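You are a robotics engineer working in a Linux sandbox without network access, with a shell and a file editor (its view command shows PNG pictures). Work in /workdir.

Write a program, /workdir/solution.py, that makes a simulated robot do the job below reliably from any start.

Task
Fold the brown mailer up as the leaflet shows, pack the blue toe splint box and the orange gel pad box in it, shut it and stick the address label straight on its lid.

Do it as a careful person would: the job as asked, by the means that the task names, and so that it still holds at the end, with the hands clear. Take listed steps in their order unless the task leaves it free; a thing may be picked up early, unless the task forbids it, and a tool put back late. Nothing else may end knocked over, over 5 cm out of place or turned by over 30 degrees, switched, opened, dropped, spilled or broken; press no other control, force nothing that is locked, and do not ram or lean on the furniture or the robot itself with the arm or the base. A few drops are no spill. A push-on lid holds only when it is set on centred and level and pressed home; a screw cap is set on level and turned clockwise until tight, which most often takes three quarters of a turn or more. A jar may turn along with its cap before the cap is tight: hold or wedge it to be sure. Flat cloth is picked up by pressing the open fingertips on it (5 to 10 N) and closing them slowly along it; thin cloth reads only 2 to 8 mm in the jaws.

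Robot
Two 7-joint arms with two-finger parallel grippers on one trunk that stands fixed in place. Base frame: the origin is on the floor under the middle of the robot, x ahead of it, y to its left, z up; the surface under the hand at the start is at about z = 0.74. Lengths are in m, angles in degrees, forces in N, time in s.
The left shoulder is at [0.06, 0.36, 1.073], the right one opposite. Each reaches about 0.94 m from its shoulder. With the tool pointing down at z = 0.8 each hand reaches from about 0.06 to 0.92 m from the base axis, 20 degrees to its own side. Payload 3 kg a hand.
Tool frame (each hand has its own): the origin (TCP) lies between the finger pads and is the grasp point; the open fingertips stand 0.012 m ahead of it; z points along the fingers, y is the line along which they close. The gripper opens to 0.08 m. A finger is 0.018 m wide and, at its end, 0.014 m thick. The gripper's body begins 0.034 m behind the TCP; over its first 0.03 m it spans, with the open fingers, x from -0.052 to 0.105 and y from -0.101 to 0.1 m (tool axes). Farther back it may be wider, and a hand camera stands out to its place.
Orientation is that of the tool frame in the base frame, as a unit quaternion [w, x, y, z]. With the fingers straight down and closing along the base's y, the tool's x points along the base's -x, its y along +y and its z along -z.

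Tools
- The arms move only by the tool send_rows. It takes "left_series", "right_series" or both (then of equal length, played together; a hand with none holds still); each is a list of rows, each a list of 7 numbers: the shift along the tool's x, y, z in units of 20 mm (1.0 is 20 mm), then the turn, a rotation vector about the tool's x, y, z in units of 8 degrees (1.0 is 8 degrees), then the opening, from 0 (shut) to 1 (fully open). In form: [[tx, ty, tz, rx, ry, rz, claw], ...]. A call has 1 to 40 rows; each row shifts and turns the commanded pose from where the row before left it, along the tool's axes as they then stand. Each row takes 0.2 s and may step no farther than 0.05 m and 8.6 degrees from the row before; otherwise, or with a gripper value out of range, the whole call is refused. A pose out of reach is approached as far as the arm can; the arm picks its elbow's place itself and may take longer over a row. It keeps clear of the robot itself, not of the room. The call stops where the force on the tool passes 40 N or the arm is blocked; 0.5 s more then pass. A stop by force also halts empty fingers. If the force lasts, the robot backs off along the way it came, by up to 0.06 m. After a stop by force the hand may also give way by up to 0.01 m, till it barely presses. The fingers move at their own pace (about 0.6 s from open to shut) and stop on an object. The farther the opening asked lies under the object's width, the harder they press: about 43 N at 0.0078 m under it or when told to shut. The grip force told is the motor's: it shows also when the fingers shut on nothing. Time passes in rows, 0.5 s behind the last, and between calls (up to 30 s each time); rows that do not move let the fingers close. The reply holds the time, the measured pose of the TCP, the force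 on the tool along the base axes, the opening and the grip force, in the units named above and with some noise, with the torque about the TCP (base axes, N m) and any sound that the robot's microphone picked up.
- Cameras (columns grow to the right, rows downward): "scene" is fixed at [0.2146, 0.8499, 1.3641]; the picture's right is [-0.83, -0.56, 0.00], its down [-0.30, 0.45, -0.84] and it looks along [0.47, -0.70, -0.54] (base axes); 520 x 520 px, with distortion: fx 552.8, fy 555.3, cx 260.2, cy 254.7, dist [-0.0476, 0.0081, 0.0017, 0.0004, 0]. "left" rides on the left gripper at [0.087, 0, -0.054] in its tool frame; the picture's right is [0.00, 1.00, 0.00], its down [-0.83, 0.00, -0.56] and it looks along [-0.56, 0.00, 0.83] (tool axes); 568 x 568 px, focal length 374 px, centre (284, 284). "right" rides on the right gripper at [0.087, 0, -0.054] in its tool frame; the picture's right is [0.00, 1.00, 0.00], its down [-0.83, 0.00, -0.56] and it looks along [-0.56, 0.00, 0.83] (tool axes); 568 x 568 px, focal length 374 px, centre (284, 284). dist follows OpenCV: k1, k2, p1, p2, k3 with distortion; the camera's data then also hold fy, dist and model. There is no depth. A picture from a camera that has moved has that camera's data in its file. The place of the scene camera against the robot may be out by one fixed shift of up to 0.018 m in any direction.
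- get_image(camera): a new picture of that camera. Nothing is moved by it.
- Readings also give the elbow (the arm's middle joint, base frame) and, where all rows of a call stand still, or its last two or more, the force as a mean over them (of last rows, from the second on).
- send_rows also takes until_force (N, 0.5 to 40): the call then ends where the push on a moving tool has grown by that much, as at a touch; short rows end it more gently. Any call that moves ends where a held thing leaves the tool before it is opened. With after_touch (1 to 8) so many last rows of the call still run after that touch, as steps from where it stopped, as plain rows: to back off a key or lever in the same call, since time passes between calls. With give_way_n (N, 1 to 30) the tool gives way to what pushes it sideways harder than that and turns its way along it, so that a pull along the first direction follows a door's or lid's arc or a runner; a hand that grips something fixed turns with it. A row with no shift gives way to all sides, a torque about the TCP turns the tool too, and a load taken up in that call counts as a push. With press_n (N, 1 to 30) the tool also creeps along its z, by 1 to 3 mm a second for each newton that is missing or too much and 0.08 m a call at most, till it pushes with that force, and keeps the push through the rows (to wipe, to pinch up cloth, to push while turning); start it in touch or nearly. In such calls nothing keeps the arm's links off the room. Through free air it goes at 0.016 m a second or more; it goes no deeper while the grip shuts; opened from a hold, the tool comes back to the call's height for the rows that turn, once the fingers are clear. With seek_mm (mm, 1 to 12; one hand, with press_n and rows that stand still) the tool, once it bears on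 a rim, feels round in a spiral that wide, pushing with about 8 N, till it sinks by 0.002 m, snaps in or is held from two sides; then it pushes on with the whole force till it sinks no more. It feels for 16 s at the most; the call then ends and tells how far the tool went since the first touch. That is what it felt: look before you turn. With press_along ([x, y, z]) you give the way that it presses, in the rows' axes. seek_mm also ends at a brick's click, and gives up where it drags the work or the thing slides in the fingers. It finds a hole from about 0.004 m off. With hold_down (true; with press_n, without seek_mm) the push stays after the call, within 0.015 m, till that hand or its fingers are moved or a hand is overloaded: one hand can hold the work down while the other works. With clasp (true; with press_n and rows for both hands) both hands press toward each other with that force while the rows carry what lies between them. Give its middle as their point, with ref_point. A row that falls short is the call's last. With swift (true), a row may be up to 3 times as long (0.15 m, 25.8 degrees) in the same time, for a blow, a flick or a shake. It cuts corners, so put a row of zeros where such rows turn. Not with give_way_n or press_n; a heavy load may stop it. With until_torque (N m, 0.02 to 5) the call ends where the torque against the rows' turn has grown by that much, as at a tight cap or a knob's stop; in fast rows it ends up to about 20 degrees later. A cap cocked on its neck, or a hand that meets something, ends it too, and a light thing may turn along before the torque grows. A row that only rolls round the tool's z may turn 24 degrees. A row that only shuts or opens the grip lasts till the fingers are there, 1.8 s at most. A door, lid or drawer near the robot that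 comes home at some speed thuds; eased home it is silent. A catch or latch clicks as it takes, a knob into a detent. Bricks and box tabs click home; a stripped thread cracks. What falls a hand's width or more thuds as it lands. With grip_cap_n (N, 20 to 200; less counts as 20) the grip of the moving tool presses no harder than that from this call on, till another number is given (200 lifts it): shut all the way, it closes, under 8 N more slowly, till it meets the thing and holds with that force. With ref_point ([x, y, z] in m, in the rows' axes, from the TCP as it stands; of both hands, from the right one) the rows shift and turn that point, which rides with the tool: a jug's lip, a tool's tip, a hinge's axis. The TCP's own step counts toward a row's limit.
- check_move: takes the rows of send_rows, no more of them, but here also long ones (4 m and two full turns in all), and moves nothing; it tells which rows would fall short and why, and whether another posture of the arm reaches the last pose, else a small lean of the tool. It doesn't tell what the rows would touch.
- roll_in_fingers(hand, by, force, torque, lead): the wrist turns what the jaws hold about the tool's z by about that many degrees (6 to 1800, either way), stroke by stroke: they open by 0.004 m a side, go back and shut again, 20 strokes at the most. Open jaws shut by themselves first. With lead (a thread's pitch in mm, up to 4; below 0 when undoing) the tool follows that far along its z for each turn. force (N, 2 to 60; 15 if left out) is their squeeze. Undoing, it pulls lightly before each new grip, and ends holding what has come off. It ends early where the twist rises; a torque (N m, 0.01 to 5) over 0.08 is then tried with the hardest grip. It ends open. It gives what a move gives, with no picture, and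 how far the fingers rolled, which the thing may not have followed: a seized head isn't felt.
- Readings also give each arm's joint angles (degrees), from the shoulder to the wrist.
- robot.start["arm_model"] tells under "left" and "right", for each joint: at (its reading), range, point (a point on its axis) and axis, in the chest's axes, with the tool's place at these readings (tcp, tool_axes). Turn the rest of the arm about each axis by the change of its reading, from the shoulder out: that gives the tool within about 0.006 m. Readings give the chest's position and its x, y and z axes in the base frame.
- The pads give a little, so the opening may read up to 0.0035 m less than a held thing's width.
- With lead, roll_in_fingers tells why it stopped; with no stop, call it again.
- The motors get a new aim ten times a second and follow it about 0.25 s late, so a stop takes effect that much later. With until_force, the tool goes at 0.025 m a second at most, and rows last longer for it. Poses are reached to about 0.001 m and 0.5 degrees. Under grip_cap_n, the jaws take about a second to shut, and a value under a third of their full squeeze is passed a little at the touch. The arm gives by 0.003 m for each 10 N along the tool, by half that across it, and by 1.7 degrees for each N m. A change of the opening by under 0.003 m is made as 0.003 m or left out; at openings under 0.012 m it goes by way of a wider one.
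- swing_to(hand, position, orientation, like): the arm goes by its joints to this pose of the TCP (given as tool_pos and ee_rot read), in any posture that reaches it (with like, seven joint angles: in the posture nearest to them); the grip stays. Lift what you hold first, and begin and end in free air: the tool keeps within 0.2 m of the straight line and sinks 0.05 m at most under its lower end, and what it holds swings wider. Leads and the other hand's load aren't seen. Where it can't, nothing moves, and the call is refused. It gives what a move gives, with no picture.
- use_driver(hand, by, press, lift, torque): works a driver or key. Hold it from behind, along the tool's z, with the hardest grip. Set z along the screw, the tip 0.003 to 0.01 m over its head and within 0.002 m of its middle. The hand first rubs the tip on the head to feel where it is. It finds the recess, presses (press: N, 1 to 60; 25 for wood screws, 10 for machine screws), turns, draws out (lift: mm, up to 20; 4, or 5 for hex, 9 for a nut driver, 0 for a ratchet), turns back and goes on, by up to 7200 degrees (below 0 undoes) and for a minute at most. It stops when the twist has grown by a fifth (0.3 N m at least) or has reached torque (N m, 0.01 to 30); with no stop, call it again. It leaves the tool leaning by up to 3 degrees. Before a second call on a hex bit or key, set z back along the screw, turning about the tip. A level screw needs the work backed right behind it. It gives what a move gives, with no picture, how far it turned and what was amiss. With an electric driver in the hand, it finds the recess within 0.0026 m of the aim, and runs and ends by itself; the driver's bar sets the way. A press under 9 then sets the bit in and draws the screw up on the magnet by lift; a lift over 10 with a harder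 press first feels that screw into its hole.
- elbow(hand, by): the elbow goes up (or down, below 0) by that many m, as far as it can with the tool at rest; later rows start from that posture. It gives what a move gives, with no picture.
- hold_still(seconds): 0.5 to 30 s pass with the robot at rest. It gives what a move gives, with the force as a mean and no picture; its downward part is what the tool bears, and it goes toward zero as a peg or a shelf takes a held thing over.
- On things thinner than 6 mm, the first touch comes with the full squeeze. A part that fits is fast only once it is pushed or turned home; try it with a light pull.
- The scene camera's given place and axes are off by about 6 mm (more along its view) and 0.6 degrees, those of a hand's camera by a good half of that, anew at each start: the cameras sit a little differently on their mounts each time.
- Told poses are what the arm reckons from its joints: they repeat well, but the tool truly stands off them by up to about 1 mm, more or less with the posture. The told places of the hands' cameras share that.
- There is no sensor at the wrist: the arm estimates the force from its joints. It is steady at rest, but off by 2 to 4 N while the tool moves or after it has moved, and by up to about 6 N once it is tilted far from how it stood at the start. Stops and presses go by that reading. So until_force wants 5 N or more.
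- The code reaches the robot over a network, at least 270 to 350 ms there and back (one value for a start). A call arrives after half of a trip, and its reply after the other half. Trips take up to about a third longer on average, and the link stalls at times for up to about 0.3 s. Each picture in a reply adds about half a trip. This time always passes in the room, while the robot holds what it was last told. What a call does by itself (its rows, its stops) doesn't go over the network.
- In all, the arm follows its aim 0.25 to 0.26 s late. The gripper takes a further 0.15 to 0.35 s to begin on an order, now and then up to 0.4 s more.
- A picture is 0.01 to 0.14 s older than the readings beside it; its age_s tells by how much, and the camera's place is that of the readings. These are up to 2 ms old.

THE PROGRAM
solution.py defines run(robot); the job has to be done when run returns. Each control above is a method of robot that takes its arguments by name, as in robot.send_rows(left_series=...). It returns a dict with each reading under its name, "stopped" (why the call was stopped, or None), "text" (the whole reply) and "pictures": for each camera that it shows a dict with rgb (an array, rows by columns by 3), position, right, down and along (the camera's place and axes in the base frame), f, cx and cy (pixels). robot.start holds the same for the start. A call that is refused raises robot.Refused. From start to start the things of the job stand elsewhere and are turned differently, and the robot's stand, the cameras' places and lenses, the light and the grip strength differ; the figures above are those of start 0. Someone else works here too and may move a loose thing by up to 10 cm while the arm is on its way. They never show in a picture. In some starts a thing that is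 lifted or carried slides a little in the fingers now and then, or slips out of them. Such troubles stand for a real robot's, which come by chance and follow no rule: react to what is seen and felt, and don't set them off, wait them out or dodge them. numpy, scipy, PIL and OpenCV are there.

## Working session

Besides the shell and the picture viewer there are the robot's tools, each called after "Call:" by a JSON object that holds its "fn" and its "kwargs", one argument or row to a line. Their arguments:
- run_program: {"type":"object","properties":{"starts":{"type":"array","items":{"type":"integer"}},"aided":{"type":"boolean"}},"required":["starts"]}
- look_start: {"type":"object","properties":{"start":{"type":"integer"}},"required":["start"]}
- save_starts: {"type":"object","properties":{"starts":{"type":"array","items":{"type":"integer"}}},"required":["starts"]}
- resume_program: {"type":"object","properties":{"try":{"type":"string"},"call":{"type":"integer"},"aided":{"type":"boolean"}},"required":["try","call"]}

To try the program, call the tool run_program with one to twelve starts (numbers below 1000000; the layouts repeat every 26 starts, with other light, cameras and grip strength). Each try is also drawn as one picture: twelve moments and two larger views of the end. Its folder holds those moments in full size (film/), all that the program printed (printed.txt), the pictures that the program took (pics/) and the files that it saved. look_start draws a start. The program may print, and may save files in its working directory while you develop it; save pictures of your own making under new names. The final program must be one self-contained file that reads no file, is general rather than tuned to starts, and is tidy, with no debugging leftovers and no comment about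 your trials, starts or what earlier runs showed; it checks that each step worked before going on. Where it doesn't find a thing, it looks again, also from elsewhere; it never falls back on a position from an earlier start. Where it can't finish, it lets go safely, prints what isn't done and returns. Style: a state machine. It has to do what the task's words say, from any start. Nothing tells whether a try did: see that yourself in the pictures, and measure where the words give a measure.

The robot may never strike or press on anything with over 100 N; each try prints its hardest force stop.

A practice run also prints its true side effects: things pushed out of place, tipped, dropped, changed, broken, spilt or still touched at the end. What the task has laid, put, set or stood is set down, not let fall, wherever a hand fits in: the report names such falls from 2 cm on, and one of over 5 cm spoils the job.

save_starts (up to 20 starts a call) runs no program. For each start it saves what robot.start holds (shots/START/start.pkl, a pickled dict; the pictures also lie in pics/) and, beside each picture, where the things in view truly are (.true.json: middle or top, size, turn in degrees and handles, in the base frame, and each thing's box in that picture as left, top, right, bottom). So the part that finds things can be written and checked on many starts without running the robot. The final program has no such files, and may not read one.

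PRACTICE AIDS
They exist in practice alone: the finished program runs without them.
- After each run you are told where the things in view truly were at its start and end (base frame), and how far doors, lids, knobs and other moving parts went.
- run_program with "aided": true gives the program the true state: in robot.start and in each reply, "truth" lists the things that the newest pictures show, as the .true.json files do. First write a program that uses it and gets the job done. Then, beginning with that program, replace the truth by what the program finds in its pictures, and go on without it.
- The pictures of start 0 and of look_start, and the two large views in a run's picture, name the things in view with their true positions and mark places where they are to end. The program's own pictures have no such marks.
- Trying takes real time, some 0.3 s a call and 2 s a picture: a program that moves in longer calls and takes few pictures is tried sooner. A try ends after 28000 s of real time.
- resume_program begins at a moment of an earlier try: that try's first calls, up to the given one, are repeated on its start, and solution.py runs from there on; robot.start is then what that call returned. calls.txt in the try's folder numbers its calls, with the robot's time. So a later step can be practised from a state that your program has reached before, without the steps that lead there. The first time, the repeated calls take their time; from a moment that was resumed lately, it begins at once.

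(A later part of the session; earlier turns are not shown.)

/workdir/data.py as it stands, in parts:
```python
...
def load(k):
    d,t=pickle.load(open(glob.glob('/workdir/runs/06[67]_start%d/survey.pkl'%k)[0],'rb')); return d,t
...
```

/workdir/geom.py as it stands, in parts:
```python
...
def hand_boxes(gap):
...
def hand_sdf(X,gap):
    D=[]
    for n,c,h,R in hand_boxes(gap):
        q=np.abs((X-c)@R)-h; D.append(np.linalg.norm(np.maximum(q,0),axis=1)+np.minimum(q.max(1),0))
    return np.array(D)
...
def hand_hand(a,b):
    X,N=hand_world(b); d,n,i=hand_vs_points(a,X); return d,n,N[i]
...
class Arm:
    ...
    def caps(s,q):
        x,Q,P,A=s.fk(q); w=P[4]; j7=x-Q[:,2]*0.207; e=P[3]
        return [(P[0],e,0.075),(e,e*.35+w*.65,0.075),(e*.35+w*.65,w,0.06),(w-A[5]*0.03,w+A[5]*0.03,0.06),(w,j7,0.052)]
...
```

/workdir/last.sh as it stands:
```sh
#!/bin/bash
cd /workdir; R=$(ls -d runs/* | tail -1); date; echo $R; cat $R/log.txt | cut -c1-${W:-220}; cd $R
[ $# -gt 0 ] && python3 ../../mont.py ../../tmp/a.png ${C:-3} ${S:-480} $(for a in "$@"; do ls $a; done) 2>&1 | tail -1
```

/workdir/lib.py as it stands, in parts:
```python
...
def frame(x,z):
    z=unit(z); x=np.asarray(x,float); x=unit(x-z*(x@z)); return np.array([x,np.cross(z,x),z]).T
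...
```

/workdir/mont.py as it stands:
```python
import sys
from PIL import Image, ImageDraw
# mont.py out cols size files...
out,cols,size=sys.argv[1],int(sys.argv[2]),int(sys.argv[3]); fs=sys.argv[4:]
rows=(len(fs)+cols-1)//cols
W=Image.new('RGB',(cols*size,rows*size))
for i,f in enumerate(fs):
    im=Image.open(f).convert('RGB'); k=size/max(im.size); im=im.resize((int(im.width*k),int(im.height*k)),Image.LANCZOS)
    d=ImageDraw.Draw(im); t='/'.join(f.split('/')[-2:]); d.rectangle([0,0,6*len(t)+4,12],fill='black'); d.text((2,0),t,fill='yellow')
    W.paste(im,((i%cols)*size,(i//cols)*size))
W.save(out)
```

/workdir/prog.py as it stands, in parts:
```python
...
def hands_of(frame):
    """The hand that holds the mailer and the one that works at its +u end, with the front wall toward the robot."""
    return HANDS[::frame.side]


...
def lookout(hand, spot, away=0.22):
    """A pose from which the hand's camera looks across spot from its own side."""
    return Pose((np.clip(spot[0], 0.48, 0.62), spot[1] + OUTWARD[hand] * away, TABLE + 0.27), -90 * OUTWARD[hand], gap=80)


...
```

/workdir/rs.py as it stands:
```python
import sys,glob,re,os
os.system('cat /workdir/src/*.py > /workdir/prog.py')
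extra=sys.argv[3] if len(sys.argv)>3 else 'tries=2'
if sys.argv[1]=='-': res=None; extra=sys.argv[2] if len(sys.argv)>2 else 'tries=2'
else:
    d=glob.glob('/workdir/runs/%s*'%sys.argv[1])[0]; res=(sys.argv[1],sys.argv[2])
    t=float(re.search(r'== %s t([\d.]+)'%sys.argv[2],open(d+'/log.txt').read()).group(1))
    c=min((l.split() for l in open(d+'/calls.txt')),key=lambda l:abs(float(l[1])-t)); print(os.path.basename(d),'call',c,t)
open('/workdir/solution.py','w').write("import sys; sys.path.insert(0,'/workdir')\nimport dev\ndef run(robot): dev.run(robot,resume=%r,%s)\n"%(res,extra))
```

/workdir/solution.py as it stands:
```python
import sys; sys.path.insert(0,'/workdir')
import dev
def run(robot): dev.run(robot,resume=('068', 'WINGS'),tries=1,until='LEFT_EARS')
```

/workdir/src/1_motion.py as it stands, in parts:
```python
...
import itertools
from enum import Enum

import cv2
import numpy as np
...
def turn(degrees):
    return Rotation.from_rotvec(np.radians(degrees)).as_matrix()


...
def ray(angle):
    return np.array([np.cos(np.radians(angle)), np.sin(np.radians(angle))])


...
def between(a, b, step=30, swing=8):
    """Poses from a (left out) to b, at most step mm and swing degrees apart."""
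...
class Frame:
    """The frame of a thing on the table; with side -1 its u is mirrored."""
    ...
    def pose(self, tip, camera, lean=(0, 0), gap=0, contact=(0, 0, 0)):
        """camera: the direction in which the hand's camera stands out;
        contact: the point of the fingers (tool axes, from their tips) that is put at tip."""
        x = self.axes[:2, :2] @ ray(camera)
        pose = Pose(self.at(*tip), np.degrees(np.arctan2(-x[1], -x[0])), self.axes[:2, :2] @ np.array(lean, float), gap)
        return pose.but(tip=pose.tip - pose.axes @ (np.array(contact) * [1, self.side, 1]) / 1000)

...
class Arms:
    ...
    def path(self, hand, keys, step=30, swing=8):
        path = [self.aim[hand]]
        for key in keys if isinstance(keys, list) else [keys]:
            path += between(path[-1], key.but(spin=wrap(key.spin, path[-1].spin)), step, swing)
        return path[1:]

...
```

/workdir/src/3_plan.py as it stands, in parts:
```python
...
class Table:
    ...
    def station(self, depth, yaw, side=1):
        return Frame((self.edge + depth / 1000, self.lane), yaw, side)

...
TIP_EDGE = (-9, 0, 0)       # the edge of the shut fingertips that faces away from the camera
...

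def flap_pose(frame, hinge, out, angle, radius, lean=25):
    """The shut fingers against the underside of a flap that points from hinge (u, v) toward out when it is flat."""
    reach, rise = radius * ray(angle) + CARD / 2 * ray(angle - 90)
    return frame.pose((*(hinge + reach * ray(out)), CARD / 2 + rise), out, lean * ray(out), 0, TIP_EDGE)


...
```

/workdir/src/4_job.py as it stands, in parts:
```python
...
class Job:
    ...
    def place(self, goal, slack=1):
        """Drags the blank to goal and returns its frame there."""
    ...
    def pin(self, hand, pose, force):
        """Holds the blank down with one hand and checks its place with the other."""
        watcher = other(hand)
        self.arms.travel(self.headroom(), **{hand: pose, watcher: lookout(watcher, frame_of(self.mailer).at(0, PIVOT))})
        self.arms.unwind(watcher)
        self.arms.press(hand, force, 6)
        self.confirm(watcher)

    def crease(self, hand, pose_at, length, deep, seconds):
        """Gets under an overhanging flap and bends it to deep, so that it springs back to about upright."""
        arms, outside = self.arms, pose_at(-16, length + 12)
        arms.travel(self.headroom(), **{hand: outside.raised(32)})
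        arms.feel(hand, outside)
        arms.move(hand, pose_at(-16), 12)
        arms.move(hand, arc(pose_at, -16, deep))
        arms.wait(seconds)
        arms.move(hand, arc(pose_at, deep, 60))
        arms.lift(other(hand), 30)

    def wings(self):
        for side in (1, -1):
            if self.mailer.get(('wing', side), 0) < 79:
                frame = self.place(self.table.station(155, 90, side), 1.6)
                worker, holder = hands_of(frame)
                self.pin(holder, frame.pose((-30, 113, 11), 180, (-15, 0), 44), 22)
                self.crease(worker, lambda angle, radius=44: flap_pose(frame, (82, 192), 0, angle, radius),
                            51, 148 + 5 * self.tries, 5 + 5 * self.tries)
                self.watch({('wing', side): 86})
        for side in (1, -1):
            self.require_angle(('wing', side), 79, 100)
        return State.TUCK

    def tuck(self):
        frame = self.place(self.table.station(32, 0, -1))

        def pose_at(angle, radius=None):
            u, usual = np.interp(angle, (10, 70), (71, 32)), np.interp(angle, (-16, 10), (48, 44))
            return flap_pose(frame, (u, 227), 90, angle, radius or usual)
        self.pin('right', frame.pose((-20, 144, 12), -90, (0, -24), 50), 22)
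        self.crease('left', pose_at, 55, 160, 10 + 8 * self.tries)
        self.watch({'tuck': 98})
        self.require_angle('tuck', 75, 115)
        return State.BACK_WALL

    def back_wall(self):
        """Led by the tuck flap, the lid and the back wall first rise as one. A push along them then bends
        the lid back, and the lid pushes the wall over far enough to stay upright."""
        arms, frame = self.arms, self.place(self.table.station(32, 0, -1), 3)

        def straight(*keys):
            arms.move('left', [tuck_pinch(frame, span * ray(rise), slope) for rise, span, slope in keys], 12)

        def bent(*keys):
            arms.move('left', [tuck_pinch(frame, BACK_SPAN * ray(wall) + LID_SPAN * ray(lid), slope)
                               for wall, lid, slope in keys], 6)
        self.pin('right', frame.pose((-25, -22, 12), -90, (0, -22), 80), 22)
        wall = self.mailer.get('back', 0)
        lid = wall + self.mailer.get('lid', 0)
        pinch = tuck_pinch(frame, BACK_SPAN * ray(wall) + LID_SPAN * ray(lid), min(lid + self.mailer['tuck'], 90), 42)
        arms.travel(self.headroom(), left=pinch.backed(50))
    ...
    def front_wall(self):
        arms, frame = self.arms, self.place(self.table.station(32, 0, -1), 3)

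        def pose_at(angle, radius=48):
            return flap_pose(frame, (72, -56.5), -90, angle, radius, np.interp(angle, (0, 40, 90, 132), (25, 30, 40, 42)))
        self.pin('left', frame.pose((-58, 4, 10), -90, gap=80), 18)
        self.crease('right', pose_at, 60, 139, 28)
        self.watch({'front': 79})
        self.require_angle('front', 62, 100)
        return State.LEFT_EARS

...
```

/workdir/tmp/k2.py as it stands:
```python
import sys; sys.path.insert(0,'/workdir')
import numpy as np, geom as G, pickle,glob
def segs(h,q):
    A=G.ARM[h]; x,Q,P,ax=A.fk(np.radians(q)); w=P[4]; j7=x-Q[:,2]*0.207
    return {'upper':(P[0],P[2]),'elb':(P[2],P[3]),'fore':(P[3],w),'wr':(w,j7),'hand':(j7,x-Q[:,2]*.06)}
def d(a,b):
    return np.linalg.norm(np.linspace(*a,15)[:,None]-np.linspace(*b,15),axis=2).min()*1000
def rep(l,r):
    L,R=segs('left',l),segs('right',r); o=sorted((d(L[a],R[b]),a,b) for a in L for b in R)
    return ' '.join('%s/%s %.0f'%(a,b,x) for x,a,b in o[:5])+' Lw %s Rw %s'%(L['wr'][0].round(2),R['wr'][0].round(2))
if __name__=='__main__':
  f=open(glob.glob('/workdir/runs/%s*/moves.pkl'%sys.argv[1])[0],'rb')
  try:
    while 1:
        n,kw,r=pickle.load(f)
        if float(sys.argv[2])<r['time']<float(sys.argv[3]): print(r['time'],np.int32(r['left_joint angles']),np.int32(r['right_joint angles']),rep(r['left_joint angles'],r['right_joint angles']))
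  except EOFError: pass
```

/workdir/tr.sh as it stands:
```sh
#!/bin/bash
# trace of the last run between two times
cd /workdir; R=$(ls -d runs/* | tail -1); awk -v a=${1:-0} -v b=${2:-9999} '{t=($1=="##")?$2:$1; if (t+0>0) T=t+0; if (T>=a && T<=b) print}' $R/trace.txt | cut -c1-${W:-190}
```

```bash
cd /workdir && cat > tmp/k3.py <<'E'
import sys; sys.path.insert(0,'/workdir'); sys.path.insert(0,'/workdir/tmp')
import numpy as np, prog as P, geom as G
from k2 import segs,d
def ik(h,pose,q):
    q,e=G.ARM[h].ik(pose.tcp,pose.axes,q,60); return q
def wing(fr,a,lean):
    reach,rise=44*P.ray(a)+1.5*P.ray(a-90)
    return fr.pose((82+reach,192,1.5+rise),0,lean,0,P.TIP_EDGE)
for lane in (.1,.14,.2):
 for hl,hu,end in ((15,-30,(25,0)),(0,-45,(10,-20)),(8,-45,(10,-20)),(8,-45,(12,-14))):
  for side in (1,-1):
    fr=P.Frame((.555,lane),90,side); W,H=P.hands_of(fr); q={h:G.ARM[h].q0.copy() for h in P.HANDS}
    hp=fr.pose((hu,113,5),180,(-hl,0),44)
    for h,goal in ((H,hp),(W,wing(fr,-16,(25,0)))):
        a=P.lookout(h,fr.at(0,50)); q[h]=np.radians([0,0,0,130,0,50,-80]); q[h]=ik(h,a,q[h])
        for p in P.between(a,goal): q[h]=ik(h,p,q[h])
    o=[]; best=1e9; hh=1e9
    for a in range(-16,149,8):
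        k=np.interp(a,(30,110),(0,1)); p=wing(fr,a,np.array([25,0])*(1-k)+k*np.array(end)); q[W]=ik(W,p,q[W])
        S={h:segs(h,np.degrees(q[h])) for h in q}; best=min(best,d(S['left']['fore'],S['right']['fore']))
    hh=G.hand_hand((p.tcp,p.axes,0),(hp.tcp,hp.axes,.55))
    print(lane,hl,hu,end,W,'ww %.0f hand/hand %.0f'%(best,d(S['left']['hand'],S['right']['hand'])),'HH %.0f %s %s'%hh,np.degrees(q[W]).round().astype(int),np.degrees(q[H]).round().astype(int))
E
python3 tmp/k3.py
```

```text
0.1 15 -30 (25, 0) left ww 224 hand/hand 157 HH 47 body block [  26   15    8  153   99   19 -153] [ 30  37  17 126   8   8 -55]
0.1 15 -30 (25, 0) right ww 230 hand/hand 157 HH 47 body block [ 10  36  44 142  39 -10 -87] [   9   27   23  145   47    4 -107]
0.1 0 -45 (10, -20) left ww 215 hand/hand 126 HH 16 block block [ 30  16   0 150  37  32 -94] [ 36  36  10 121 -14  24 -33]
0.1 0 -45 (10, -20) right ww 232 hand/hand 126 HH 16 block block [ 31  29  17 129  25  32 -66] [ 22  24   5 146 -12  10 -52]
0.1 8 -45 (10, -20) left ww 235 hand/hand 136 HH 24 block block [ 30  16   0 150  37  32 -94] [ 33  35  12 126  -4  14 -43]
0.1 8 -45 (10, -20) right ww 224 hand/hand 136 HH 24 block block [ 31  29  17 129  25  32 -66] [ 15  25  14 148  18   5 -80]
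0.1 8 -45 (12, -14) left ww 235 hand/hand 142 HH 31 block block [  31   15    2  153   46   24 -101] [ 33  35  12 126  -4  14 -43]
0.1 8 -45 (12, -14) right ww 229 hand/hand 142 HH 31 block block [ 32  28  17 133  28  23 -68] [ 15  25  14 148  18   5 -80]
0.14 15 -30 (25, 0) left ww 231 hand/hand 157 HH 47 body block [  21   14    7  156   96   20 -156] [ 33  40  16 120   3  10 -48]
0.14 15 -30 (25, 0) right ww 218 hand/hand 157 HH 47 body block [ 20  36  38 135  46  -7 -88] [   7   25   22  147   54    5 -117]
0.14 0 -45 (10, -20) left ww 213 hand/hand 126 HH 16 block block [ 26  15  -1 153  35  32 -98] [ 38  39  11 115 -15  27 -30]
0.14 0 -45 (10, -20) right ww 227 hand/hand 126 HH 16 block block [ 38  32  13 123  27  34 -64] [ 19  23   4 149 -10   8 -58]
0.14 8 -45 (10, -20) left ww 235 hand/hand 136 HH 24 block block [ 26  15  -1 153  35  32 -98] [ 36  38  12 120  -7  17 -39]
0.14 8 -45 (10, -20) right ww 212 hand/hand 136 HH 24 block block [ 38  32  13 123  27  34 -64] [ 11  23  14 150  23   4 -89]
0.14 8 -45 (12, -14) left ww 235 hand/hand 142 HH 31 block block [  26   13    1  156   44   25 -106] [ 36  38  12 120  -7  17 -39]
0.14 8 -45 (12, -14) right ww 217 hand/hand 142 HH 31 block block [ 40  30  13 127  29  25 -65] [ 11  23  14 150  23   4 -89]
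0.2 15 -30 (25, 0) left ww 239 hand/hand 157 HH 47 body block [  11   12    7  159   88   22 -159] [ 37  45  16 110  -3  15 -40]
0.2 15 -30 (25, 0) right ww 238 hand/hand 157 HH 47 body block [ 31  38  28 129  22  -4 -61] [   3   23   18  149   59    8 -129]
0.2 0 -45 (10, -20) left ww 209 hand/hand 126 HH 16 block block [  17   13   -2  156   30   32 -103] [ 42  45  12 104 -15  33 -27]
0.2 0 -45 (10, -20) right ww 227 hand/hand 126 HH 16 block block [ 36  38  19 114  17  35 -53] [ 13  21   2 153  -8   6 -68]
0.2 8 -45 (10, -20) left ww 234 hand/hand 136 HH 24 block block [  17   13   -2  156   30   32 -103] [ 39  43  13 109  -9  23 -33]
0.2 8 -45 (10, -20) right ww 204 hand/hand 136 HH 24 block block [ 36  38  19 114  17  35 -53] [   4   22   15  153   31    4 -103]
0.2 8 -45 (12, -14) left ww 234 hand/hand 142 HH 31 block block [  17   12    0  159   40   25 -111] [ 39  43  13 109  -9  23 -33]
0.2 8 -45 (12, -14) right ww 211 hand/hand 142 HH 31 block block [ 38  36  18 118  18  27 -53] [   4   22   15  153   31    4 -103]
```

```bash
cd /workdir && sed -i 's/for hl,hu,end in (.*):$/for hl,hu,end in ((0,-48,(10,-15)),(0,-48,(16,-20)),(0,-48,(20,-25)),(0,-48,(12,-25)),(0,-48,(5,-8)),(-4,-50,(16,-20))):/; s/for side in (1,-1):/for side in (-1,):/; s/for lane in (.1,.14,.2)/for lane in (.1,.17)/' tmp/k3.py && python3 tmp/k3.py; python3 - <<'E'
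import pickle,glob,numpy as np,sys
sys.path.insert(0,'/workdir/tmp')
E
grep -l "joint" runs/03[3-9]*/printed.txt runs/04*/printed.txt 2>/dev/null | head
```

```text
0.1 0 -48 (10, -15) right ww 237 hand/hand 131 HH 23 block block [ 34  28  15 132  25  26 -65] [ 22  24   5 146 -12  10 -52]
0.1 0 -48 (16, -20) right ww 246 hand/hand 135 HH 23 block block [ 23  30  24 131  31  27 -74] [ 22  24   5 146 -12  10 -52]
0.1 0 -48 (20, -25) right ww 254 hand/hand 137 HH 23 block block [ 16  33  29 130  33  30 -78] [ 22  24   5 146 -12  10 -52]
0.1 0 -48 (12, -25) right ww 238 hand/hand 128 HH 14 block block [ 26  31  21 127  27  36 -69] [ 22  24   5 146 -12  10 -52]
0.1 0 -48 (5, -8) right ww 234 hand/hand 130 HH 23 block wrist [ 47  26   5 133  19  23 -56] [ 22  24   5 146 -12  10 -52]
0.1 -4 -50 (16, -20) right ww 244 hand/hand 131 HH 20 block block [ 23  30  24 131  31  27 -74] [ 22  24   4 145 -22  14 -43]
0.17 0 -48 (10, -15) right ww 232 hand/hand 131 HH 23 block block [ 41  33  14 121  22  29 -57] [ 16  22   3 152  -9   7 -63]
0.17 0 -48 (16, -20) right ww 243 hand/hand 135 HH 23 block block [ 30  36  23 122  27  29 -65] [ 16  22   3 152  -9   7 -63]
0.17 0 -48 (20, -25) right ww 252 hand/hand 137 HH 23 block block [ 23  38  29 121  29  31 -70] [ 16  22   3 152  -9   7 -63]
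0.17 0 -48 (12, -25) right ww 234 hand/hand 128 HH 14 block block [ 32  37  20 117  24  38 -62] [ 16  22   3 152  -9   7 -63]
0.17 0 -48 (5, -8) right ww 226 hand/hand 130 HH 23 block wrist [ 52  32   4 122  16  27 -49] [ 16  22   3 152  -9   7 -63]
0.17 -4 -50 (16, -20) right ww 247 hand/hand 131 HH 20 block block [ 30  36  23 122  27  29 -65] [ 17  22   0 150 -23  10 -50]
```

```bash
cd /workdir && python3 - <<'E'
s=open('src/3_plan.py').read()
s=s.replace('''def flap_pose(frame, hinge, out, angle, radius, lean=25):''','''def flap_pose(frame, hinge, out, angle, radius, lean):''')
s=s.replace('''out, lean * ray(out), 0, TIP_EDGE)
''','''out, lean, 0, TIP_EDGE)


def wing_pose(frame, angle, radius=44):
    """Once clear of the table the hand leans away from the robot, which keeps the two wrists apart."""
    return flap_pose(frame, (82, 192), 0, angle, radius, [np.interp(angle, (30, 100), k) for k in ((25, 17), (0, -17))])


def tuck_pose(frame, angle, radius=None):
    u, usual = np.interp(angle, (10, 70), (71, 32)), np.interp(angle, (-16, 10), (48, 44))
    return flap_pose(frame, (u, 227), 90, angle, radius or usual, (0, 25))


def front_pose(frame, angle, radius=48):
    return flap_pose(frame, (72, -56.5), -90, angle, radius, (0, -np.interp(angle, (0, 40, 90, 132), (25, 30, 40, 42))))
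''')
open('src/3_plan.py','w').write(s)
s=open('src/4_job.py').read()
s=s.replace('''    def crease(self, hand, pose_at, length, deep, seconds):
        """Gets under an overhanging flap and bends it to deep, so that it springs back to about upright."""
''','''    def crease(self, hand, pose_at, length, deep, seconds):
        """Gets under an overhanging flap and bends it to deep, so that it springs back to about upright."""
''')
s=s.replace('''                self.pin(holder, frame.pose((-30, 113, 11), 180, (-15, 0), 44), 22)
                self.crease(worker, lambda angle, radius=44: flap_pose(frame, (82, 192), 0, angle, radius),
                            51, 148 + 5 * self.tries, 5 + 5 * self.tries)
''','''                self.pin(holder, frame.pose((-44, 113, 10), 180, (-15 * (holder == 'right'), 0), 44), 22)
                self.crease(worker, partial(wing_pose, frame), 51, 145 + 5 * self.tries, 5 + 5 * self.tries)
''')
s=s.replace('''        frame = self.place(self.table.station(32, 0, -1))

        def pose_at(angle, radius=None):
            u, usual = np.interp(angle, (10, 70), (71, 32)), np.interp(angle, (-16, 10), (48, 44))
            return flap_pose(frame, (u, 227), 90, angle, radius or usual)
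''','''        frame = self.place(self.table.station(32, 0, -1))
''').replace("self.crease('left', pose_at, 55,","self.crease('left', partial(tuck_pose, frame), 55,")
s=s.replace('''        arms, frame = self.arms, self.place(self.table.station(32, 0, -1), 3)

        def pose_at(angle, radius=48):
            return flap_pose(frame, (72, -56.5), -90, angle, radius, np.interp(angle, (0, 40, 90, 132), (25, 30, 40, 42)))
''','''        frame = self.place(self.table.station(32, 0, -1), 3)
''').replace("self.crease('right', pose_at, 60,","self.crease('right', partial(front_pose, frame), 60,")
open('src/4_job.py','w').write(s)
s=open('src/1_motion.py').read()
s=s.replace("from enum import Enum\n","from enum import Enum\nfrom functools import partial\n")
open('src/1_motion.py','w').write(s)
E
python3 rs.py 068 WINGS "tries=1,until='LEFT_EARS'"
```

```text
068_start9 call ['25', '43.3', 's', 'send_rows'] 43.3
```

Call:
{"fn": "resume_program", "kwargs": {
  "try": "068_start9",
  "call": 25,
  "aided": true
}}

```text
start 9: the program ran to its end; ended at 277 s after 101 calls; force stops 0; side effects: none; picture: runs/075_start9/film.png
truly, at the start (base frame, m): brown mailer middle [0.536, 0.162, 0.741], turned -81.0 degrees; blue toe splint box middle [0.604, 0.457, 0.749], turned 46.0 degrees; brown mailer inside top [0.54, 0.163, 0.743], turned -81.0 degrees; orange gel pad box middle [0.804, 0.395, 0.748], turned 15.0 degrees; address label middle [0.719, -0.194, 0.815], turned -58.0 degrees; brown mailer left inner wall middle [0.507, 0.351, 0.741], turned to 0.0 degrees (shut 90.0, open 0.0); brown mailer left wall top middle [0.512, 0.318, 0.741], turned to 0.0 degrees (shut 90.0, open 0.0); brown mailer left outer wall middle [0.517, 0.285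, 0.741], turned to -0.0 degrees (shut 90.0, open 0.0); brown mailer left back ear middle [0.603, 0.289, 0.741], turned to 0.0 degrees (shut 90.0, open 0.0); brown mailer left front ear middle [0.434, 0.263, 0.741], turned to -0.0 degrees (shut 90.0, open 0.0); brown mailer right inner wall middle [0.565, -0.027, 0.741], turned to 0.0 degrees (shut 90.0, open 0.0); brown mailer right wall top middle [0.56, 0.006, 0.741], turned to 0.0 degrees (shut 90.0, open 0.0); brown mailer right outer wall middle [0.555, 0.04, 0.741], turned to -0.0 degrees (shut 90.0, open 0.0); brown mailer right back ear middle [0.638, 0.062, 0.741], turned to 0.0 degrees (shut 90.0, open 0.0); brown mailer left lid wing middle [0.691, 0.292, 0.741], turned to 0.0 degrees (shut 90.0, open 0.0); label feeder middle [0.755, -0.172, 0.777], turned -58.0 degrees
truly, at the end (base frame, m): brown mailer middle [0.433, 0.098, 0.741], turned -1.0 degrees; blue toe splint box middle [0.616, 0.461, 0.749], turned 180.0 degrees; brown mailer inside top [0.433, 0.102, 0.743], turned -1.0 degrees; orange gel pad box middle [0.804, 0.395, 0.748], turned 15.0 degrees; address label middle [0.719, -0.194, 0.815], turned -58.0 degrees; brown mailer tuck flap middle [0.437, 0.316, 0.822], turned to 72.6 degrees (shut 90.0, open 0.0); brown mailer lid middle [0.436, 0.265, 0.778], turned to -0.3 degrees (shut 90.0, open 0.0); brown mailer right lid wing middle [0.519, 0.257, 0.799], turned to 86.6 degrees (shut 90.0, open 0.0); brown mailer left lid wing middle [0.353, 0.26, 0.799], turned to 87.2 degrees (shut 90.0, open 0.0); brown mailer back wall middle [0.434, 0.184, 0.751], turned to 18.3 degrees (shut 90.0, open 0.0); brown mailer front wall middle [0.431, 0.011, 0.742], turned to 0.1 degrees (shut 90.0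, open 0.0); brown mailer right back ear middle [0.549, 0.18, 0.751], turned to 0.6 degrees (shut 90.0, open 0.0); brown mailer left back ear middle [0.319, 0.185, 0.751], turned to 0.0 degrees (shut 90.0, open 0.0); brown mailer right front ear middle [0.546, 0.01, 0.742], turned to 0.0 degrees (shut 90.0, open 0.0); brown mailer right outer wall middle [0.557, 0.096, 0.742], turned to 0.0 degrees (shut 90.0, open 0.0); brown mailer right wall top middle [0.59, 0.095, 0.742], turned to 0.3 degrees (shut 90.0, open 0.0)
truly, parts that move: brown mailer left inner wall turns from 90 (shut) to 0 (open) degrees: 0 at the start, 0 to 0 on the way, -0 at the end; brown mailer left wall top turns from 90 (shut) to 0 (open) degrees: 0 at the start, 0 to 0 on the way, 0 at the end; brown mailer left outer wall turns from 90 (shut) to 0 (open) degrees: -0 at the start, -0.3 to -0 on the way, -0.3 at the end; brown mailer left back ear turns from 90 (shut) to 0 (open) degrees: 0 at the start, 0 to 0 on the way, 0 at the end; brown mailer left front ear turns from 90 (shut) to 0 (open) degrees: -0 at the start, -0 to -0 on the way, 0 at the end; brown mailer right inner wall turns from 90 (shut) to 0 (open) degrees: 0 at the start, 0 to 0 on the way, 0 at the end; brown mailer right wall top turns from 90 (shut) to 0 (open) degrees: 0 at the start, 0 to 0.3 on the way, 0.3 at the end; brown mailer right outer wall turns from 90 (shut) to 0 (open) degrees: -0 at the start, -0 to -0 on the way, 0 at the end
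Could not raise the back wall: a pose was out of reach.
The left hand is not clear: a pose was out of reach.
Not done: raise the back wall; raise the front wall; fold the left ears in; fold the right ears in; roll the right wall in; roll the left wall in; pack the toe splint box; pack the gel pad box; shut the lid; stick the label on.
```

```bash
cd /workdir && ./last.sh; ./tr.sh 104 | grep -E 'J-?[0-9]+,' | sed -E 's/F\([^)]*\) g[0-9.]+//g'
```

```text
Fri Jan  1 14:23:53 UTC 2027
runs/075_start9
resumed 43.3 43.3
== WINGS t43.3 real 0 
  50 track r1 q0.95 0.1s (538 161 -81.1) e(1.3 -0.5 -0.1)
  56 track r2 q1.00 0.1s (480 154 -83.1) e(1.8 0.5 -0.1)
  75 track r3 q1.00 0.1s (539 58 15.5) e(1.9 -0.6 -0.5)
  96 track r4 q0.99 0.1s (566 97 91.8) e(1.3 -0.6 -0.2)
  104 track r5 q0.99 0.1s (559 99 90.5) e(1.5 -0.6 -0.5)
  110 track l6 q0.99 0.1s (559 100 90.5) e(1.7 -0.0 -0.5)
  142 track l7,r8 q1.00 0.1s (559 99 90.6) e(1.8 0.1 -0.4) Rwing 85/87
  148 track r9 q1.00 0.1s (559 99 90.6) e(2.1 -0.0 -0.4)
  176 track l10,r11 q0.99 0.1s (560 99 90.6) e(1.5 -0.0 -0.4) Lwing 86/87
== TUCK t176.3 real 181 
  182 track r12 q0.98 0.1s (560 99 90.5) e(2.1 0.0 -0.5)
  196 track r13 q0.93 0.1s (441 108 -0.2) e(1.9 0.5 -0.2)
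  208 track r14 q0.79 0.1s (434 100 -0.5) e(1.4 -0.2 -0.5)
  217 track l15 q0.97 0.1s (434 100 -0.7) e(0.8 0.4 -0.7)
  249 track l16,r17 q0.97 0.1s (434 99 -1.4) e(1.1 0.3 -0.4) tuck 96/95
== BACK_WALL t249.2 real 274 
  256 track l18 q0.95 0.1s (434 100 -1.6) e(0.6 -0.1 -0.6)
  269 TEXT left hand out of reach, approached as far as the arm can: row 19 (row 19: the arm would meet the other arm; short by 0.009 m and 1.0 degrees)
269 PRINT Could not raise the back wall: a pose was out of reach.
  272 TEXT left hand out of reach, approached as far as the arm can: row 1 (row 1: the arm would meet the other arm; short by 0.007 m and 0.0 degrees)
272 PRINT The left hand is not clear: a pose was out of reach.
277 PRINT Not done: raise the back wall; raise the front wall; fold the left ears in; fold the right ears in; roll the right wall in; roll the left wall in; pack the toe splint box; pack the gel pad box; shut the lid; st
END t276.9 real 307 front=0 back=18 lid=-0 tuck=73 Rfear=0 Rbear=1 Rwing=87 Router=0 Rtop=0 Rinner=0 Lfear=0 Lbear=0 Lwing=87 Louter=-0 Ltop=0 Linner=-0
 108.0  L11 (219 48 271)  J10,-13,-4,141,-1,52,-84 R11 (-44 113 10)  J21,37,22,128,-8,8,-45
 114.0  L10 (150 192 11)  J38,16,-18,157,95,28,-162 R10 (-44 113 5) 
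 122.5  L21 (55 193 26)  J45,17,-14,150,57,34,-112 R21 (-44 113 5)  Rwing=149 M(558 100 91 t0)
 131.4  L11 (115 193 36)  J39,11,-14,158,72,27,-134 R11 (-44 113 5)  Rwing=87
 136.8  L12 (220 49 271)  J18,-14,-12,141,-4,52,-82 R12 (-219 52 270)  J-4,-4,32,130,2,53,-64
 139.3  L0 (220 48 270)  J6,-13,-0,141,-0,52,-85
 142.0  R0 (-220 52 271)  J25,-4,3,130,0,53,-62
 145.2  L11 (42 113 11)  J21,24,6,145,-12,11,-51 R11 (-220 53 270) 
 151.1  L10 (42 112 3)  R10 (-151 193 10)  J37,24,10,141,103,14,-146 M(558 99 91 t0)
 160.1  L21 (42 112 3)  R21 (-56 193 25)  J35,28,14,132,43,26,-83 Lwing=150
 169.0  L11 (42 112 3)  R11 (-115 193 35)  J25,22,23,143,62,14,-106 Lwing=87
 173.7  L12 (221 48 271)  J6,-13,-0,141,0,52,-85 R12 (-220 53 269)  J13,-4,15,130,1,53,-63
 176.3  R0 (-220 52 270)  J26,-4,2,130,0,53,-62
 179.4  L10 (124 0 10)  J12,30,3,132,-4,19,-71 R10 (-218 82 270) 
 191.6  L40 (36 -29 3)  J4,38,17,119,-24,26,-124 M(473 99 20 t0)
 194.6  L11 (-0 -2 3)  J4,38,21,120,-30,26,-137 M(442 108 0 t0)
 202.6  L26 (125 -1 11)  J39,35,-11,122,16,24,16 R26 (40 -228 270) 
 212.9  L19 (41 269 271)  J28,-22,-29,146,-13,54,-81 R19 (20 144 12)  J52,50,6,96,33,16,-65
 214.7  L0 (43 271 269)  J-0,-18,-1,146,-0,52,-91
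 220.8  L10 (-70 300 10)  J10,17,-20,157,71,32,-168 R10 (20 146 6) 
 249.2  L15 (44 269 271)  J-1,-19,-0,146,-0,52,-91 R15 (47 -169 270)  J45,-3,-11,130,-1,53,-55
 253.3  L10 (40 270 271)  R10 (25 -21 12)  J41,36,9,121,56,10,-94
 260.2  L14 (-0 227 71)  J-8,6,12,159,-5,15,7 R14 (24 -21 6) 
 268.6  L24 (-1 136 170)  J6,-9,15,153,-11,40,29 R24 (25 -20 6)  back=55 lid=9 tuck=37
 276.9  R18 (25 -44 190)  J65,15,-20,120,7,46,-47 M(433 98 -1 t0)
```

```bash
cd /workdir && python3 tmp/k2.py 075 259 273; python3 tmp/k2.py 075 220 247;  grep -n "def back" -B8 -A28 ops.py | head -70
```

```text
260.2 [ -8   5  12 159  -5  15   7] [ 40  37  10 120  56   9 -95] hand/hand 285 hand/wr 326 hand/fore 328 wr/wr 335 wr/fore 336 Lw [0.35 0.34 1.03] Rw [0.37 0.01 0.95]
262.1 [ -3  16   5 156 -13   6  13] [ 40  37  10 120  56   9 -95] hand/hand 277 wr/hand 319 hand/wr 327 wr/wr 328 hand/fore 328 Lw [0.35 0.35 0.98] Rw [0.37 0.01 0.95]
263.9 [ -2  16   4 156 -13   6  13] [ 40  37  10 120  56   9 -95] hand/hand 278 wr/hand 319 hand/wr 327 wr/wr 328 hand/fore 328 Lw [0.35 0.35 0.98] Rw [0.37 0.01 0.95]
268.6 [  6  -9  15 153 -11  39  28] [ 39  37  10 120  56   9 -95] hand/hand 224 hand/wr 225 hand/fore 229 wr/wr 264 wr/fore 265 Lw [0.36 0.24 1.13] Rw [0.37 0.01 0.95]
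270.4 [  6  -9  15 153 -11  39  28] [ 39  37  10 120  56   9 -95] hand/hand 224 hand/wr 225 hand/fore 228 wr/wr 264 wr/fore 265 Lw [0.36 0.24 1.13] Rw [0.37 0.01 0.95]
271.5 [  6  -9  15 153 -10  40  28] [ 39  37  10 120  56   9 -95] hand/hand 224 hand/wr 225 hand/fore 228 wr/wr 266 wr/fore 266 Lw [0.36 0.24 1.14] Rw [0.37 0.01 0.95]
272.5 [  6  -9  15 153 -10  40  28] [ 39  37  10 120  56   9 -95] hand/hand 224 hand/wr 225 hand/fore 229 wr/wr 266 wr/fore 266 Lw [0.36 0.24 1.14] Rw [0.37 0.01 0.95]
220.8 [   9   16  -19  157   70   31 -168] [ 51  51   6  95  33  15 -65] hand/hand 233 fore/hand 273 wr/hand 273 fore/wr 282 wr/wr 282 Lw [0.35 0.41 0.98] Rw [0.37 0.12 0.93]
223.0 [   8   23  -16  153   78   31 -175] [ 51  51   6  95  33  15 -65] hand/hand 234 fore/hand 256 wr/hand 256 fore/wr 274 wr/wr 274 Lw [0.36 0.41 0.95] Rw [0.37 0.12 0.93]
224.3 [   9   22  -15  154   79   30 -174] [ 51  51   6  95  33  15 -65] hand/hand 219 fore/hand 246 wr/hand 246 fore/wr 260 wr/wr 260 Lw [0.36 0.4  0.96] Rw [0.37 0.12 0.93]
229.6 [  17   16   -9  153   78   27 -157] [ 51  51   6  95  33  15 -65] hand/hand 123 fore/hand 184 wr/hand 184 fore/wr 185 wr/wr 185 Lw [0.37 0.31 0.99] Rw [0.38 0.12 0.93]
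240.4 [  17   16   -9  153   78   27 -157] [ 51  51   6  95  33  15 -65] hand/hand 124 fore/hand 184 wr/hand 184 fore/wr 185 wr/wr 185 Lw [0.37 0.31 0.99] Rw [0.38 0.12 0.93]
243.9 [  12   11  -15  156   66   30 -156] [ 51  51   6  95  33  15 -65] hand/hand 187 fore/hand 249 wr/hand 249 fore/wr 251 wr/wr 251 Lw [0.36 0.38 1.01] Rw [0.38 0.12 0.93]
245.3 [  12   11  -15  156   66   30 -156] [ 51  48   6  97  32  16 -64] hand/hand 183 fore/hand 239 wr/hand 239 fore/wr 244 wr/wr 244 Lw [0.36 0.38 1.01] Rw [0.37 0.12 0.95]
19-def flap_pose(M,hinge,out,angle,u=72,r=48,lean=25):
20-    """near bottom edge of the shut fingers on the outer face of a flap hinged at v=hinge"""
21-    c,s=cs(angle)
22-    return M.pose((u,hinge+out*(r*c+1.5*s),1.5+r*s-1.5*c),90*out,(0,out*lean),0,edge=(-9,0,0))
23-def arc(f,a,b,step=8): return [f(t) for t in np.linspace(a,b,max(1,int(np.ceil(abs(b-a)/step)))+1)[1:]]
24-def link_pose(M,th,phi,alpha,gap=0):
25-    h=np.array([56.5,1.5])+61.4*cs(th)+109.1*cs(phi)+19*cs(alpha)
26-    return M.pose((0,*h),0,(0,90-alpha),gap)
27:def back_wall(A,M):
28-    F,L=hands_b(M); K=['bW','lid=','tuck','bE']
29-    A.move(L,A.aim[L].but(tip=A.aim[L].tip+M.R@[0,0.015,0]))
30-    q=link_pose(M,0,0,88,36)
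31-    A.travel(90,**{L:q.but(tip=q.tip-q.R[:,2]*0.05),F:M.pose((-25,-22,12),-90,(0,-22),80)})
32-    A.press(F,22); A.move(L,q,step=0.012); A.grip(L,0); st(A,M,L,'pinched',K)
33-    def go(keys,tag):
34-        A.move(L,[link_pose(M,*k) for k in keys],step=0.006); st(A,M,L,tag,K); st(A,M,F,'   ')
35-    def taut(keys,tag):
36-        A.move(L,[M.pose((0,*(np.array([56.5,1.5])+r*cs(e)+19*cs(al))),0,(0,90-al),0) for e,r,al in keys],step=0.012); st(A,M,L,tag,K); st(A,M,F,'   ')
37-    taut([(7,171,90),(15,171,92),(25,171,95),(35,171,98),(48,171,95),(60,171,100),(72,171,98),(84,171,92)],'up')
38-    A.wait(2); st(A,M,F,'waited')
39-    taut([(72,171,80),(60,171,70),(48,171,60),(35,171,52),(22,171,46)],'down')
40-    for r in (163,159,155,151,147,143):
41-        taut([(22,r,46)],'push')
42-        if tr(A.last,'brown mailer lid')['now']<-25: break
43-    else: return
44-    go([(66,3,55),(78,14,66),(90,25,70)],'90')
45-    go([(105,33,70),(120,40,68),(135,44,65),(145,46,65)],'145')
46-    go([(155,46,65)],'155')
47-    A.wait(20); st(A,M,L,'held',K)
48-    go([(135,42,65),(115,36,68),(100,31,72),(88,27,78)],'back')
49-    A.grip(L,36); A.move(L,A.aim[L].but(tip=A.aim[L].tip-A.aim[L].R[:,2]*0.05)); st(A,M,L,'free',K); A.lift(F)
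50-def front_wall(A,M):
51-    F,L=hands_b(M); K=['fW','fE','bW']
52-    P=lambda t,r=48: flap_pose(M,-56.5,-1,t,u=72,r=r,lean=np.interp(t,[0,40,90,132],[25,30,40,42]))
53-    out=M.pose((72,-127,-14),-90,(0,-25),0,edge=(-9,0,0))
54-    A.travel(130,**{F:out.but(up=0.13)}); st(A,M,F,'F out',K)
55-    A.travel(150,**{L:M.pose((-58,4,12),-90,(0,0),80),F:out.but(up=0.03)}); st(A,M,L,'over',K)
--
88-        else: A.move(W,[P[6],P[5],P[4],P[4].but(tip=P[4].tip+M.R@[0.05,0,0.03])],step=0.012)
89-        st(A,M,W,'off',K)
90-def let_front(A,M):
91-    H,_=hands_b(M); A.grip(H,34); q=A.aim[H]; A.move(H,q.but(tip=q.tip-q.R[:,2]*0.06),step=0.02)
92-def swap(A,M):
93-    """the worker of M takes the front wall; returns the mirrored frame"""
94-    N=M.mirrored(-M.side); aside(A,M,0); take_front(A,N,0); let_front(A,M); return N
95-def roll_paths(M):
96:    def back(u,w,v):
97-        gap,lean,twist=(np.interp(w,[10,70],k) for k in ([20,50],[28,35],[-16,0]))
98-        return M.pose((u,v,w),twist-90,lean*cs(twist),gap,edge=(0,gap/2+14.5,0))
99-    def pad(u,w,lean,gap): return M.pose((u,-6,w),-90,(lean,0),gap,edge=(0,gap/2,0))
100-    def lifted(t):
101-        c,s=cs(t); r=np.interp(t,[50,90],[117,108])
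102-        return back(93.2+r*c+1.5*s,1.5+r*s-1.5*c,np.interp(t,[25,75],[-45,-8]))
103-    enter=[back(234,20,-45),back(234,-12,-45),back(213,-12,-45)]
104-    up=arc(lifted,-6,90,6)
105-    over=[back(93.2+46*cs(t)[0]+1.5,62.6+46*cs(t)[1],-8) for t in (102,114,126)]
106-    down=[pad(*k) for k in ((64,90,33,48),(61,78,28,48),(59,66,22,47),(58,53,14,46),(60,42,7,43),(66,33,2,38),(73,28,0,34))]
107-    return enter,up,over,down
108-def roll(A,M,first):
109-    H,W=hands_b(M); S='R' if M.side==1 else 'L'; K=[S+'outW',S+'Wtop',S+'inW',S+'fE',S+'bE','bW','fW']
110-    enter,up,over,down=roll_paths(M)
111-    aside(A,M,-90); A.travel(0,**{W:enter[0]}); A.feel(W,enter[1]); A.move(W,enter[2],step=0.012); st(A,M,W,'in',K)
112-    A.move(W,up); st(A,M,W,'90',K)
113-    A.move(W,over,step=0.006); st(A,M,W,'126',K)
114-    seat(A,M,first)
115-def seat(A,M,first):
116-    H,W=hands_b(M); S='R' if M.side==1 else 'L'; K=[S+'outW',S+'Wtop',S+'inW',S+'fE',S+'bE','bW','fW']
117-    down=roll_paths(M)[3]; A.move(W,down,step=0.006,swing=5); st(A,M,W,'d',K)
118-    P=lambda w,u=90,g=34:M.pose((u+g/2,-2,w),-90,(0,0),g)
119-    f0=A.force(W)[2]; A.heard=''
```

View /workdir/runs/075_start9/film.png

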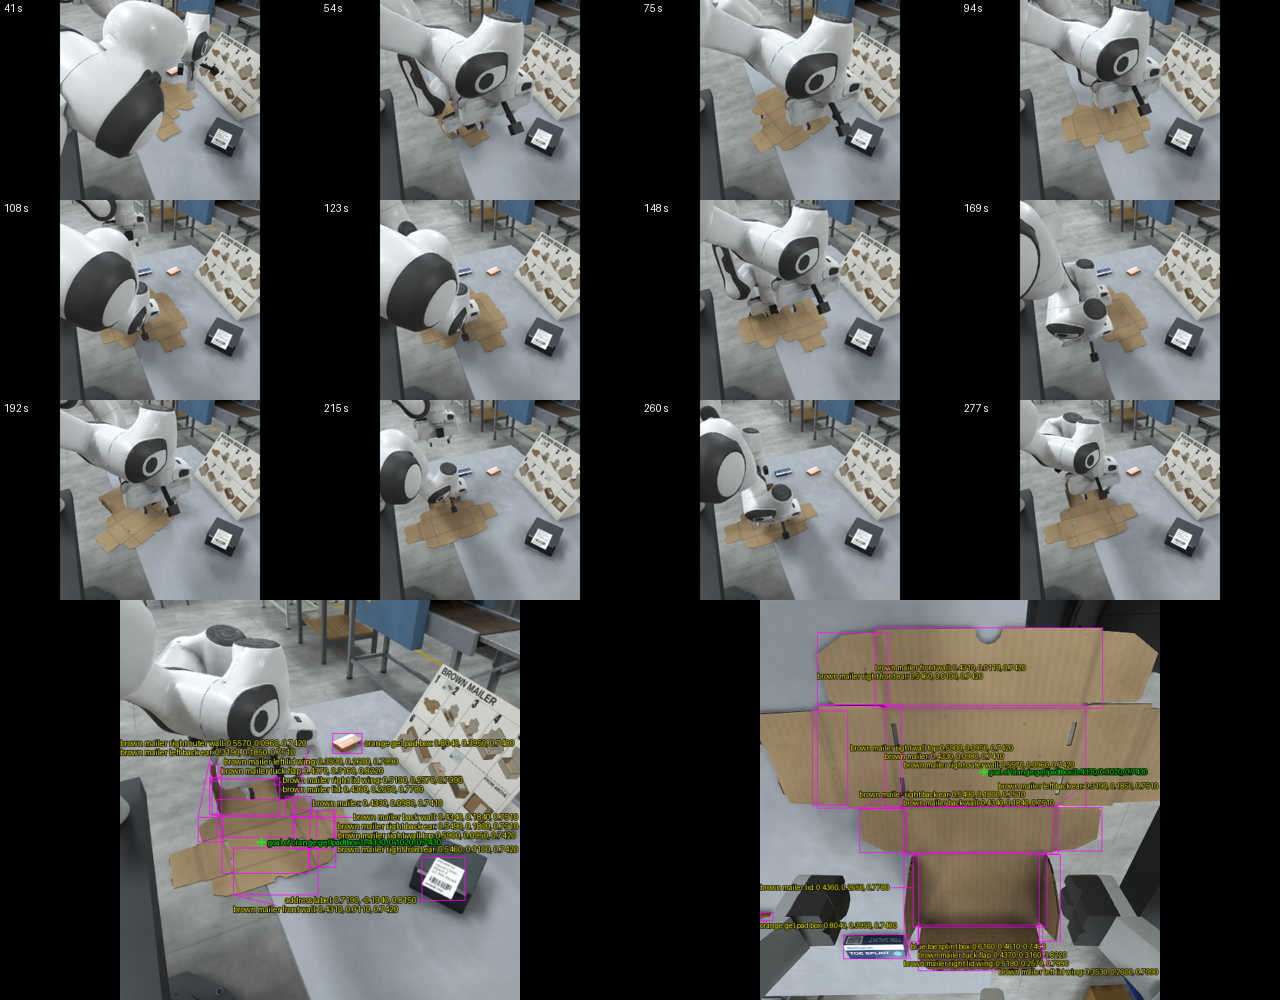

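```bash
cd /workdir && cat > tmp/k4.py <<'E'
import sys; sys.path.insert(0,'/workdir')
import numpy as np, geom as G, pickle,glob
def moves(run):
    f=open(glob.glob('/workdir/runs/%s*/moves.pkl'%run)[0],'rb'); o=[]
    try:
        while 1: o.append(pickle.load(f))
    except EOFError: return o
def detail(q,g):
    po={h:(*G.ARM[h].fk(q[h])[:2],g[h]) for h in q}; C={h:G.ARM[h].caps(q[h]) for h in q}; N=['up','f1','f2','w','l6']; o=[]
    for i,a in enumerate(C['left']):
        for j,b in enumerate(C['right']):
            o.append(((np.linalg.norm(np.linspace(a[0],a[1],8)[:,None]-np.linspace(b[0],b[1],8),axis=2).min()-a[2]-b[2])*1000,'L%s/R%s'%(N[i],N[j])))
    for h,ot in(('left','right'),('right','left')):
        p,R,gg=po[h]
        for j,b in enumerate(C[ot]):
            D=G.hand_sdf((np.linspace(b[0],b[1],8)-p)@R*1000,G.G(gg)).min(1)-b[2]*1000
            o.append((D.min(),'%s.%s/%s'%(h[0],G.hand_boxes(G.G(gg))[D.argmin()][0],N[j])))
    return sorted(o)
if __name__=='__main__':
  for run in sys.argv[1:]:
    last=None
    for n,kw,r in moves(run):
        q={h:np.radians(r[h+'_joint angles']) for h in('left','right')}; o=detail(q,{h:min(1,max(0,r[h+'_opening']/.08)) for h in q})
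        if o[0][0]<75 and (last is None or abs(o[0][0]-last)>2 or 'meet' in r['text']): print(run,r['time'],'MEET' if 'meet' in r['text'] else '',' '.join('%s %.0f'%(b,a) for a,b in o[:4]))
        last=o[0][0]
E
python3 tmp/k4.py 074 075
```

```text
074 123.3  Lw/Rl6 71 r.wrist/w 71 Lw/Rw 77 r.bump/f2 89
074 149.6  Lw/Rw 74 Lw/Rf2 94 Lf2/Rw 101 Lw/Rl6 102
074 151.8  Lw/Rw 70 Lw/Rf2 86 Lw/Rl6 94 Lf2/Rw 96
074 153.7  Lw/Rw 54 Lw/Rf2 67 Lw/Rl6 75 Lf2/Rw 81
074 157.8 MEET Lw/Rw 31 Lw/Rf2 32 Lw/Rl6 40 Lf2/Rw 59
074 162.2  r.block/w 61 Lw/Rw 68 Lf1/Rw 71 Lf2/Rw 78
074 167.5  l.wrist/w 45 Lw/Rw 45 l.wrist/f2 47 Ll6/Rw 47
075 160.1  r.wrist/l6 53 l.wrist/l6 58 Ll6/Rl6 59 Lw/Rw 66
075 229.6  Lw/Rw 47 Lf2/Rw 53 Lw/Rl6 54 r.wrist/w 57
075 268.6 MEET l.body/w 37 l.body/f2 65 l.body/l6 70 l.cable/f1 124
075 271.5 MEET l.body/w 36 l.body/f2 65 l.body/l6 69 l.cable/f1 122
075 276.9  l.wrist/l6 33 r.wrist/l6 39 Ll6/Rl6 40 l.wrist/w 71
```

```bash
cd /workdir && cat > tmp/k5.py <<'E'
import sys; sys.path.insert(0,'/workdir'); sys.path.insert(0,'/workdir/tmp')
import numpy as np, geom as G, prog as P
from k4 import moves
from scipy.spatial.transform import Rotation as Rot
def ik(A,p,R,q,W=np.ones(7)):
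    q=q.copy()
    for k in range(30):
        x,Q,Pt,ax=A.fk(q); e=np.r_[p-x,0.3*Rot.from_matrix(R@Q.T).as_rotvec()]
        if np.linalg.norm(e)<1e-4: break
        J=np.vstack([np.cross(ax,x-Pt).T,0.3*ax.T])*W; dq=W*(J.T@np.linalg.solve(J@J.T+1e-4*np.eye(6),e)); q+=dq*min(1,.2/abs(dq).max())
    return q
M=moves('075')
for (n0,k0,r0),(n,kw,r) in zip(M,M[1:]):
    for h in P.HANDS:
        if n=='send_rows' and h+'_series' in kw and not r['stopped'] and 'reach' not in r['text']:
            q=np.radians(r0[h+'_joint angles']); t=np.array(r[h+'_joint angles'])
            if abs(np.degrees(q)-t).max()<15: continue
            A=G.ARM[h]; p,R=A.fk(q)[:2]
            for row in kw[h+'_series']:
                p=p+R@np.array(row[:3])*.02; R=R@P.turn(np.array(row[3:6])*8); q=ik(A,p,R,q)
            print(r['time'],h[0],len(kw[h+'_series']),t.round().astype(int),(np.degrees(q)-t).round().astype(int))
E
python3 tmp/k5.py
```

```text
69.3 l 40 [ 41  46 -13 102  17  34   9] [-1  0  0  1  0  0  0]
73.3 l 16 [ 41  46 -18 103  24  34  30] [0 0 0 0 1 0 0]
81.2 l 26 [  10   46   15  100  -19   36 -129] [0 0 0 0 0 0 0]
93.6 l 40 [ 15  32   1 129   0  19 -75] [ 1  0  0  1 -1 -1  1]
108.0 l 11 [ 10 -13  -4 141  -1  52 -84] [ 1  0 -1  0  0  0  1]
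108.0 r 11 [ 21  37  22 128  -8   8 -45] [0 0 0 0 0 0 0]
114.0 l 10 [  38   16  -18  157   95   28 -162] [-2  0  1  0 -1  0  0]
122.5 l 21 [  45   17  -14  150   57   34 -112] [ 1  0 -1  0  0  0  0]
131.4 l 11 [  39   11  -14  158   72   27 -134] [ 1  0 -1  0  0  0  0]
136.8 l 12 [ 18 -14 -12 141  -4  52 -82] [ 0  0 -1  0  0  0  0]
136.8 r 12 [ -4  -4  32 130   2  53 -64] [-1  0  1  0  0  0  0]
145.2 l 11 [ 21  24   6 145 -12  11 -51] [ 0  0  0  0 -1  0  1]
151.1 r 10 [  37   24   10  141  103   14 -146] [-2  0  2  0  0  0  0]
160.1 r 21 [ 35  28  14 132  43  26 -83] [ 11  -1 -10  -1   7   3  -4]
169.0 r 11 [  25   22   23  143   62   14 -106] [ 1  0 -1  0  0  0  0]
173.7 l 12 [  6 -13   0 141   0  52 -85] [-1  0  1  0  0  0  0]
173.7 r 12 [ 13  -4  15 130   1  53 -63] [ 1  0 -1  0  0  0  0]
179.4 l 10 [ 12  30   3 132  -4  19 -71] [0 0 0 0 0 0 0]
191.6 l 40 [   4   38   17  119  -24   26 -124] [0 0 0 0 0 0 0]
202.6 l 26 [ 39  35 -11 122  16  24  16] [-1  0  1  0 -1  0  1]
212.9 l 19 [ 28 -22 -29 146 -13  54 -81] [-1  1  1  0  1  0 -1]
212.9 r 19 [ 52  50   6  96  33  16 -65] [-1  0  1  0 -1  0  0]
220.8 l 10 [  10   17  -20  157   71   32 -168] [ 1  0 -1  0  0  0  0]
229.6 l 22 [  18   16   -9  154   79   27 -158] [ 1  0 -1  0  1  0  0]
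249.2 l 15 [ -1 -19   0 146   0  52 -91] [ 1  0 -1  0  0  0  1]
249.2 r 15 [ 45  -3 -11 130  -1  53 -55] [ 5  0 -4  0 -1  0  1]
253.3 r 10 [ 41  36   9 121  56  10 -94] [-3  0  3  1 -3 -1  1]
260.2 l 14 [ -8   6  12 159  -5  15   7] [-1  0  1  0 -1  0  1]
276.9 r 18 [ 65  15 -20 120   7  46 -47] [-1 -1  1  0 -1  1  1]
```

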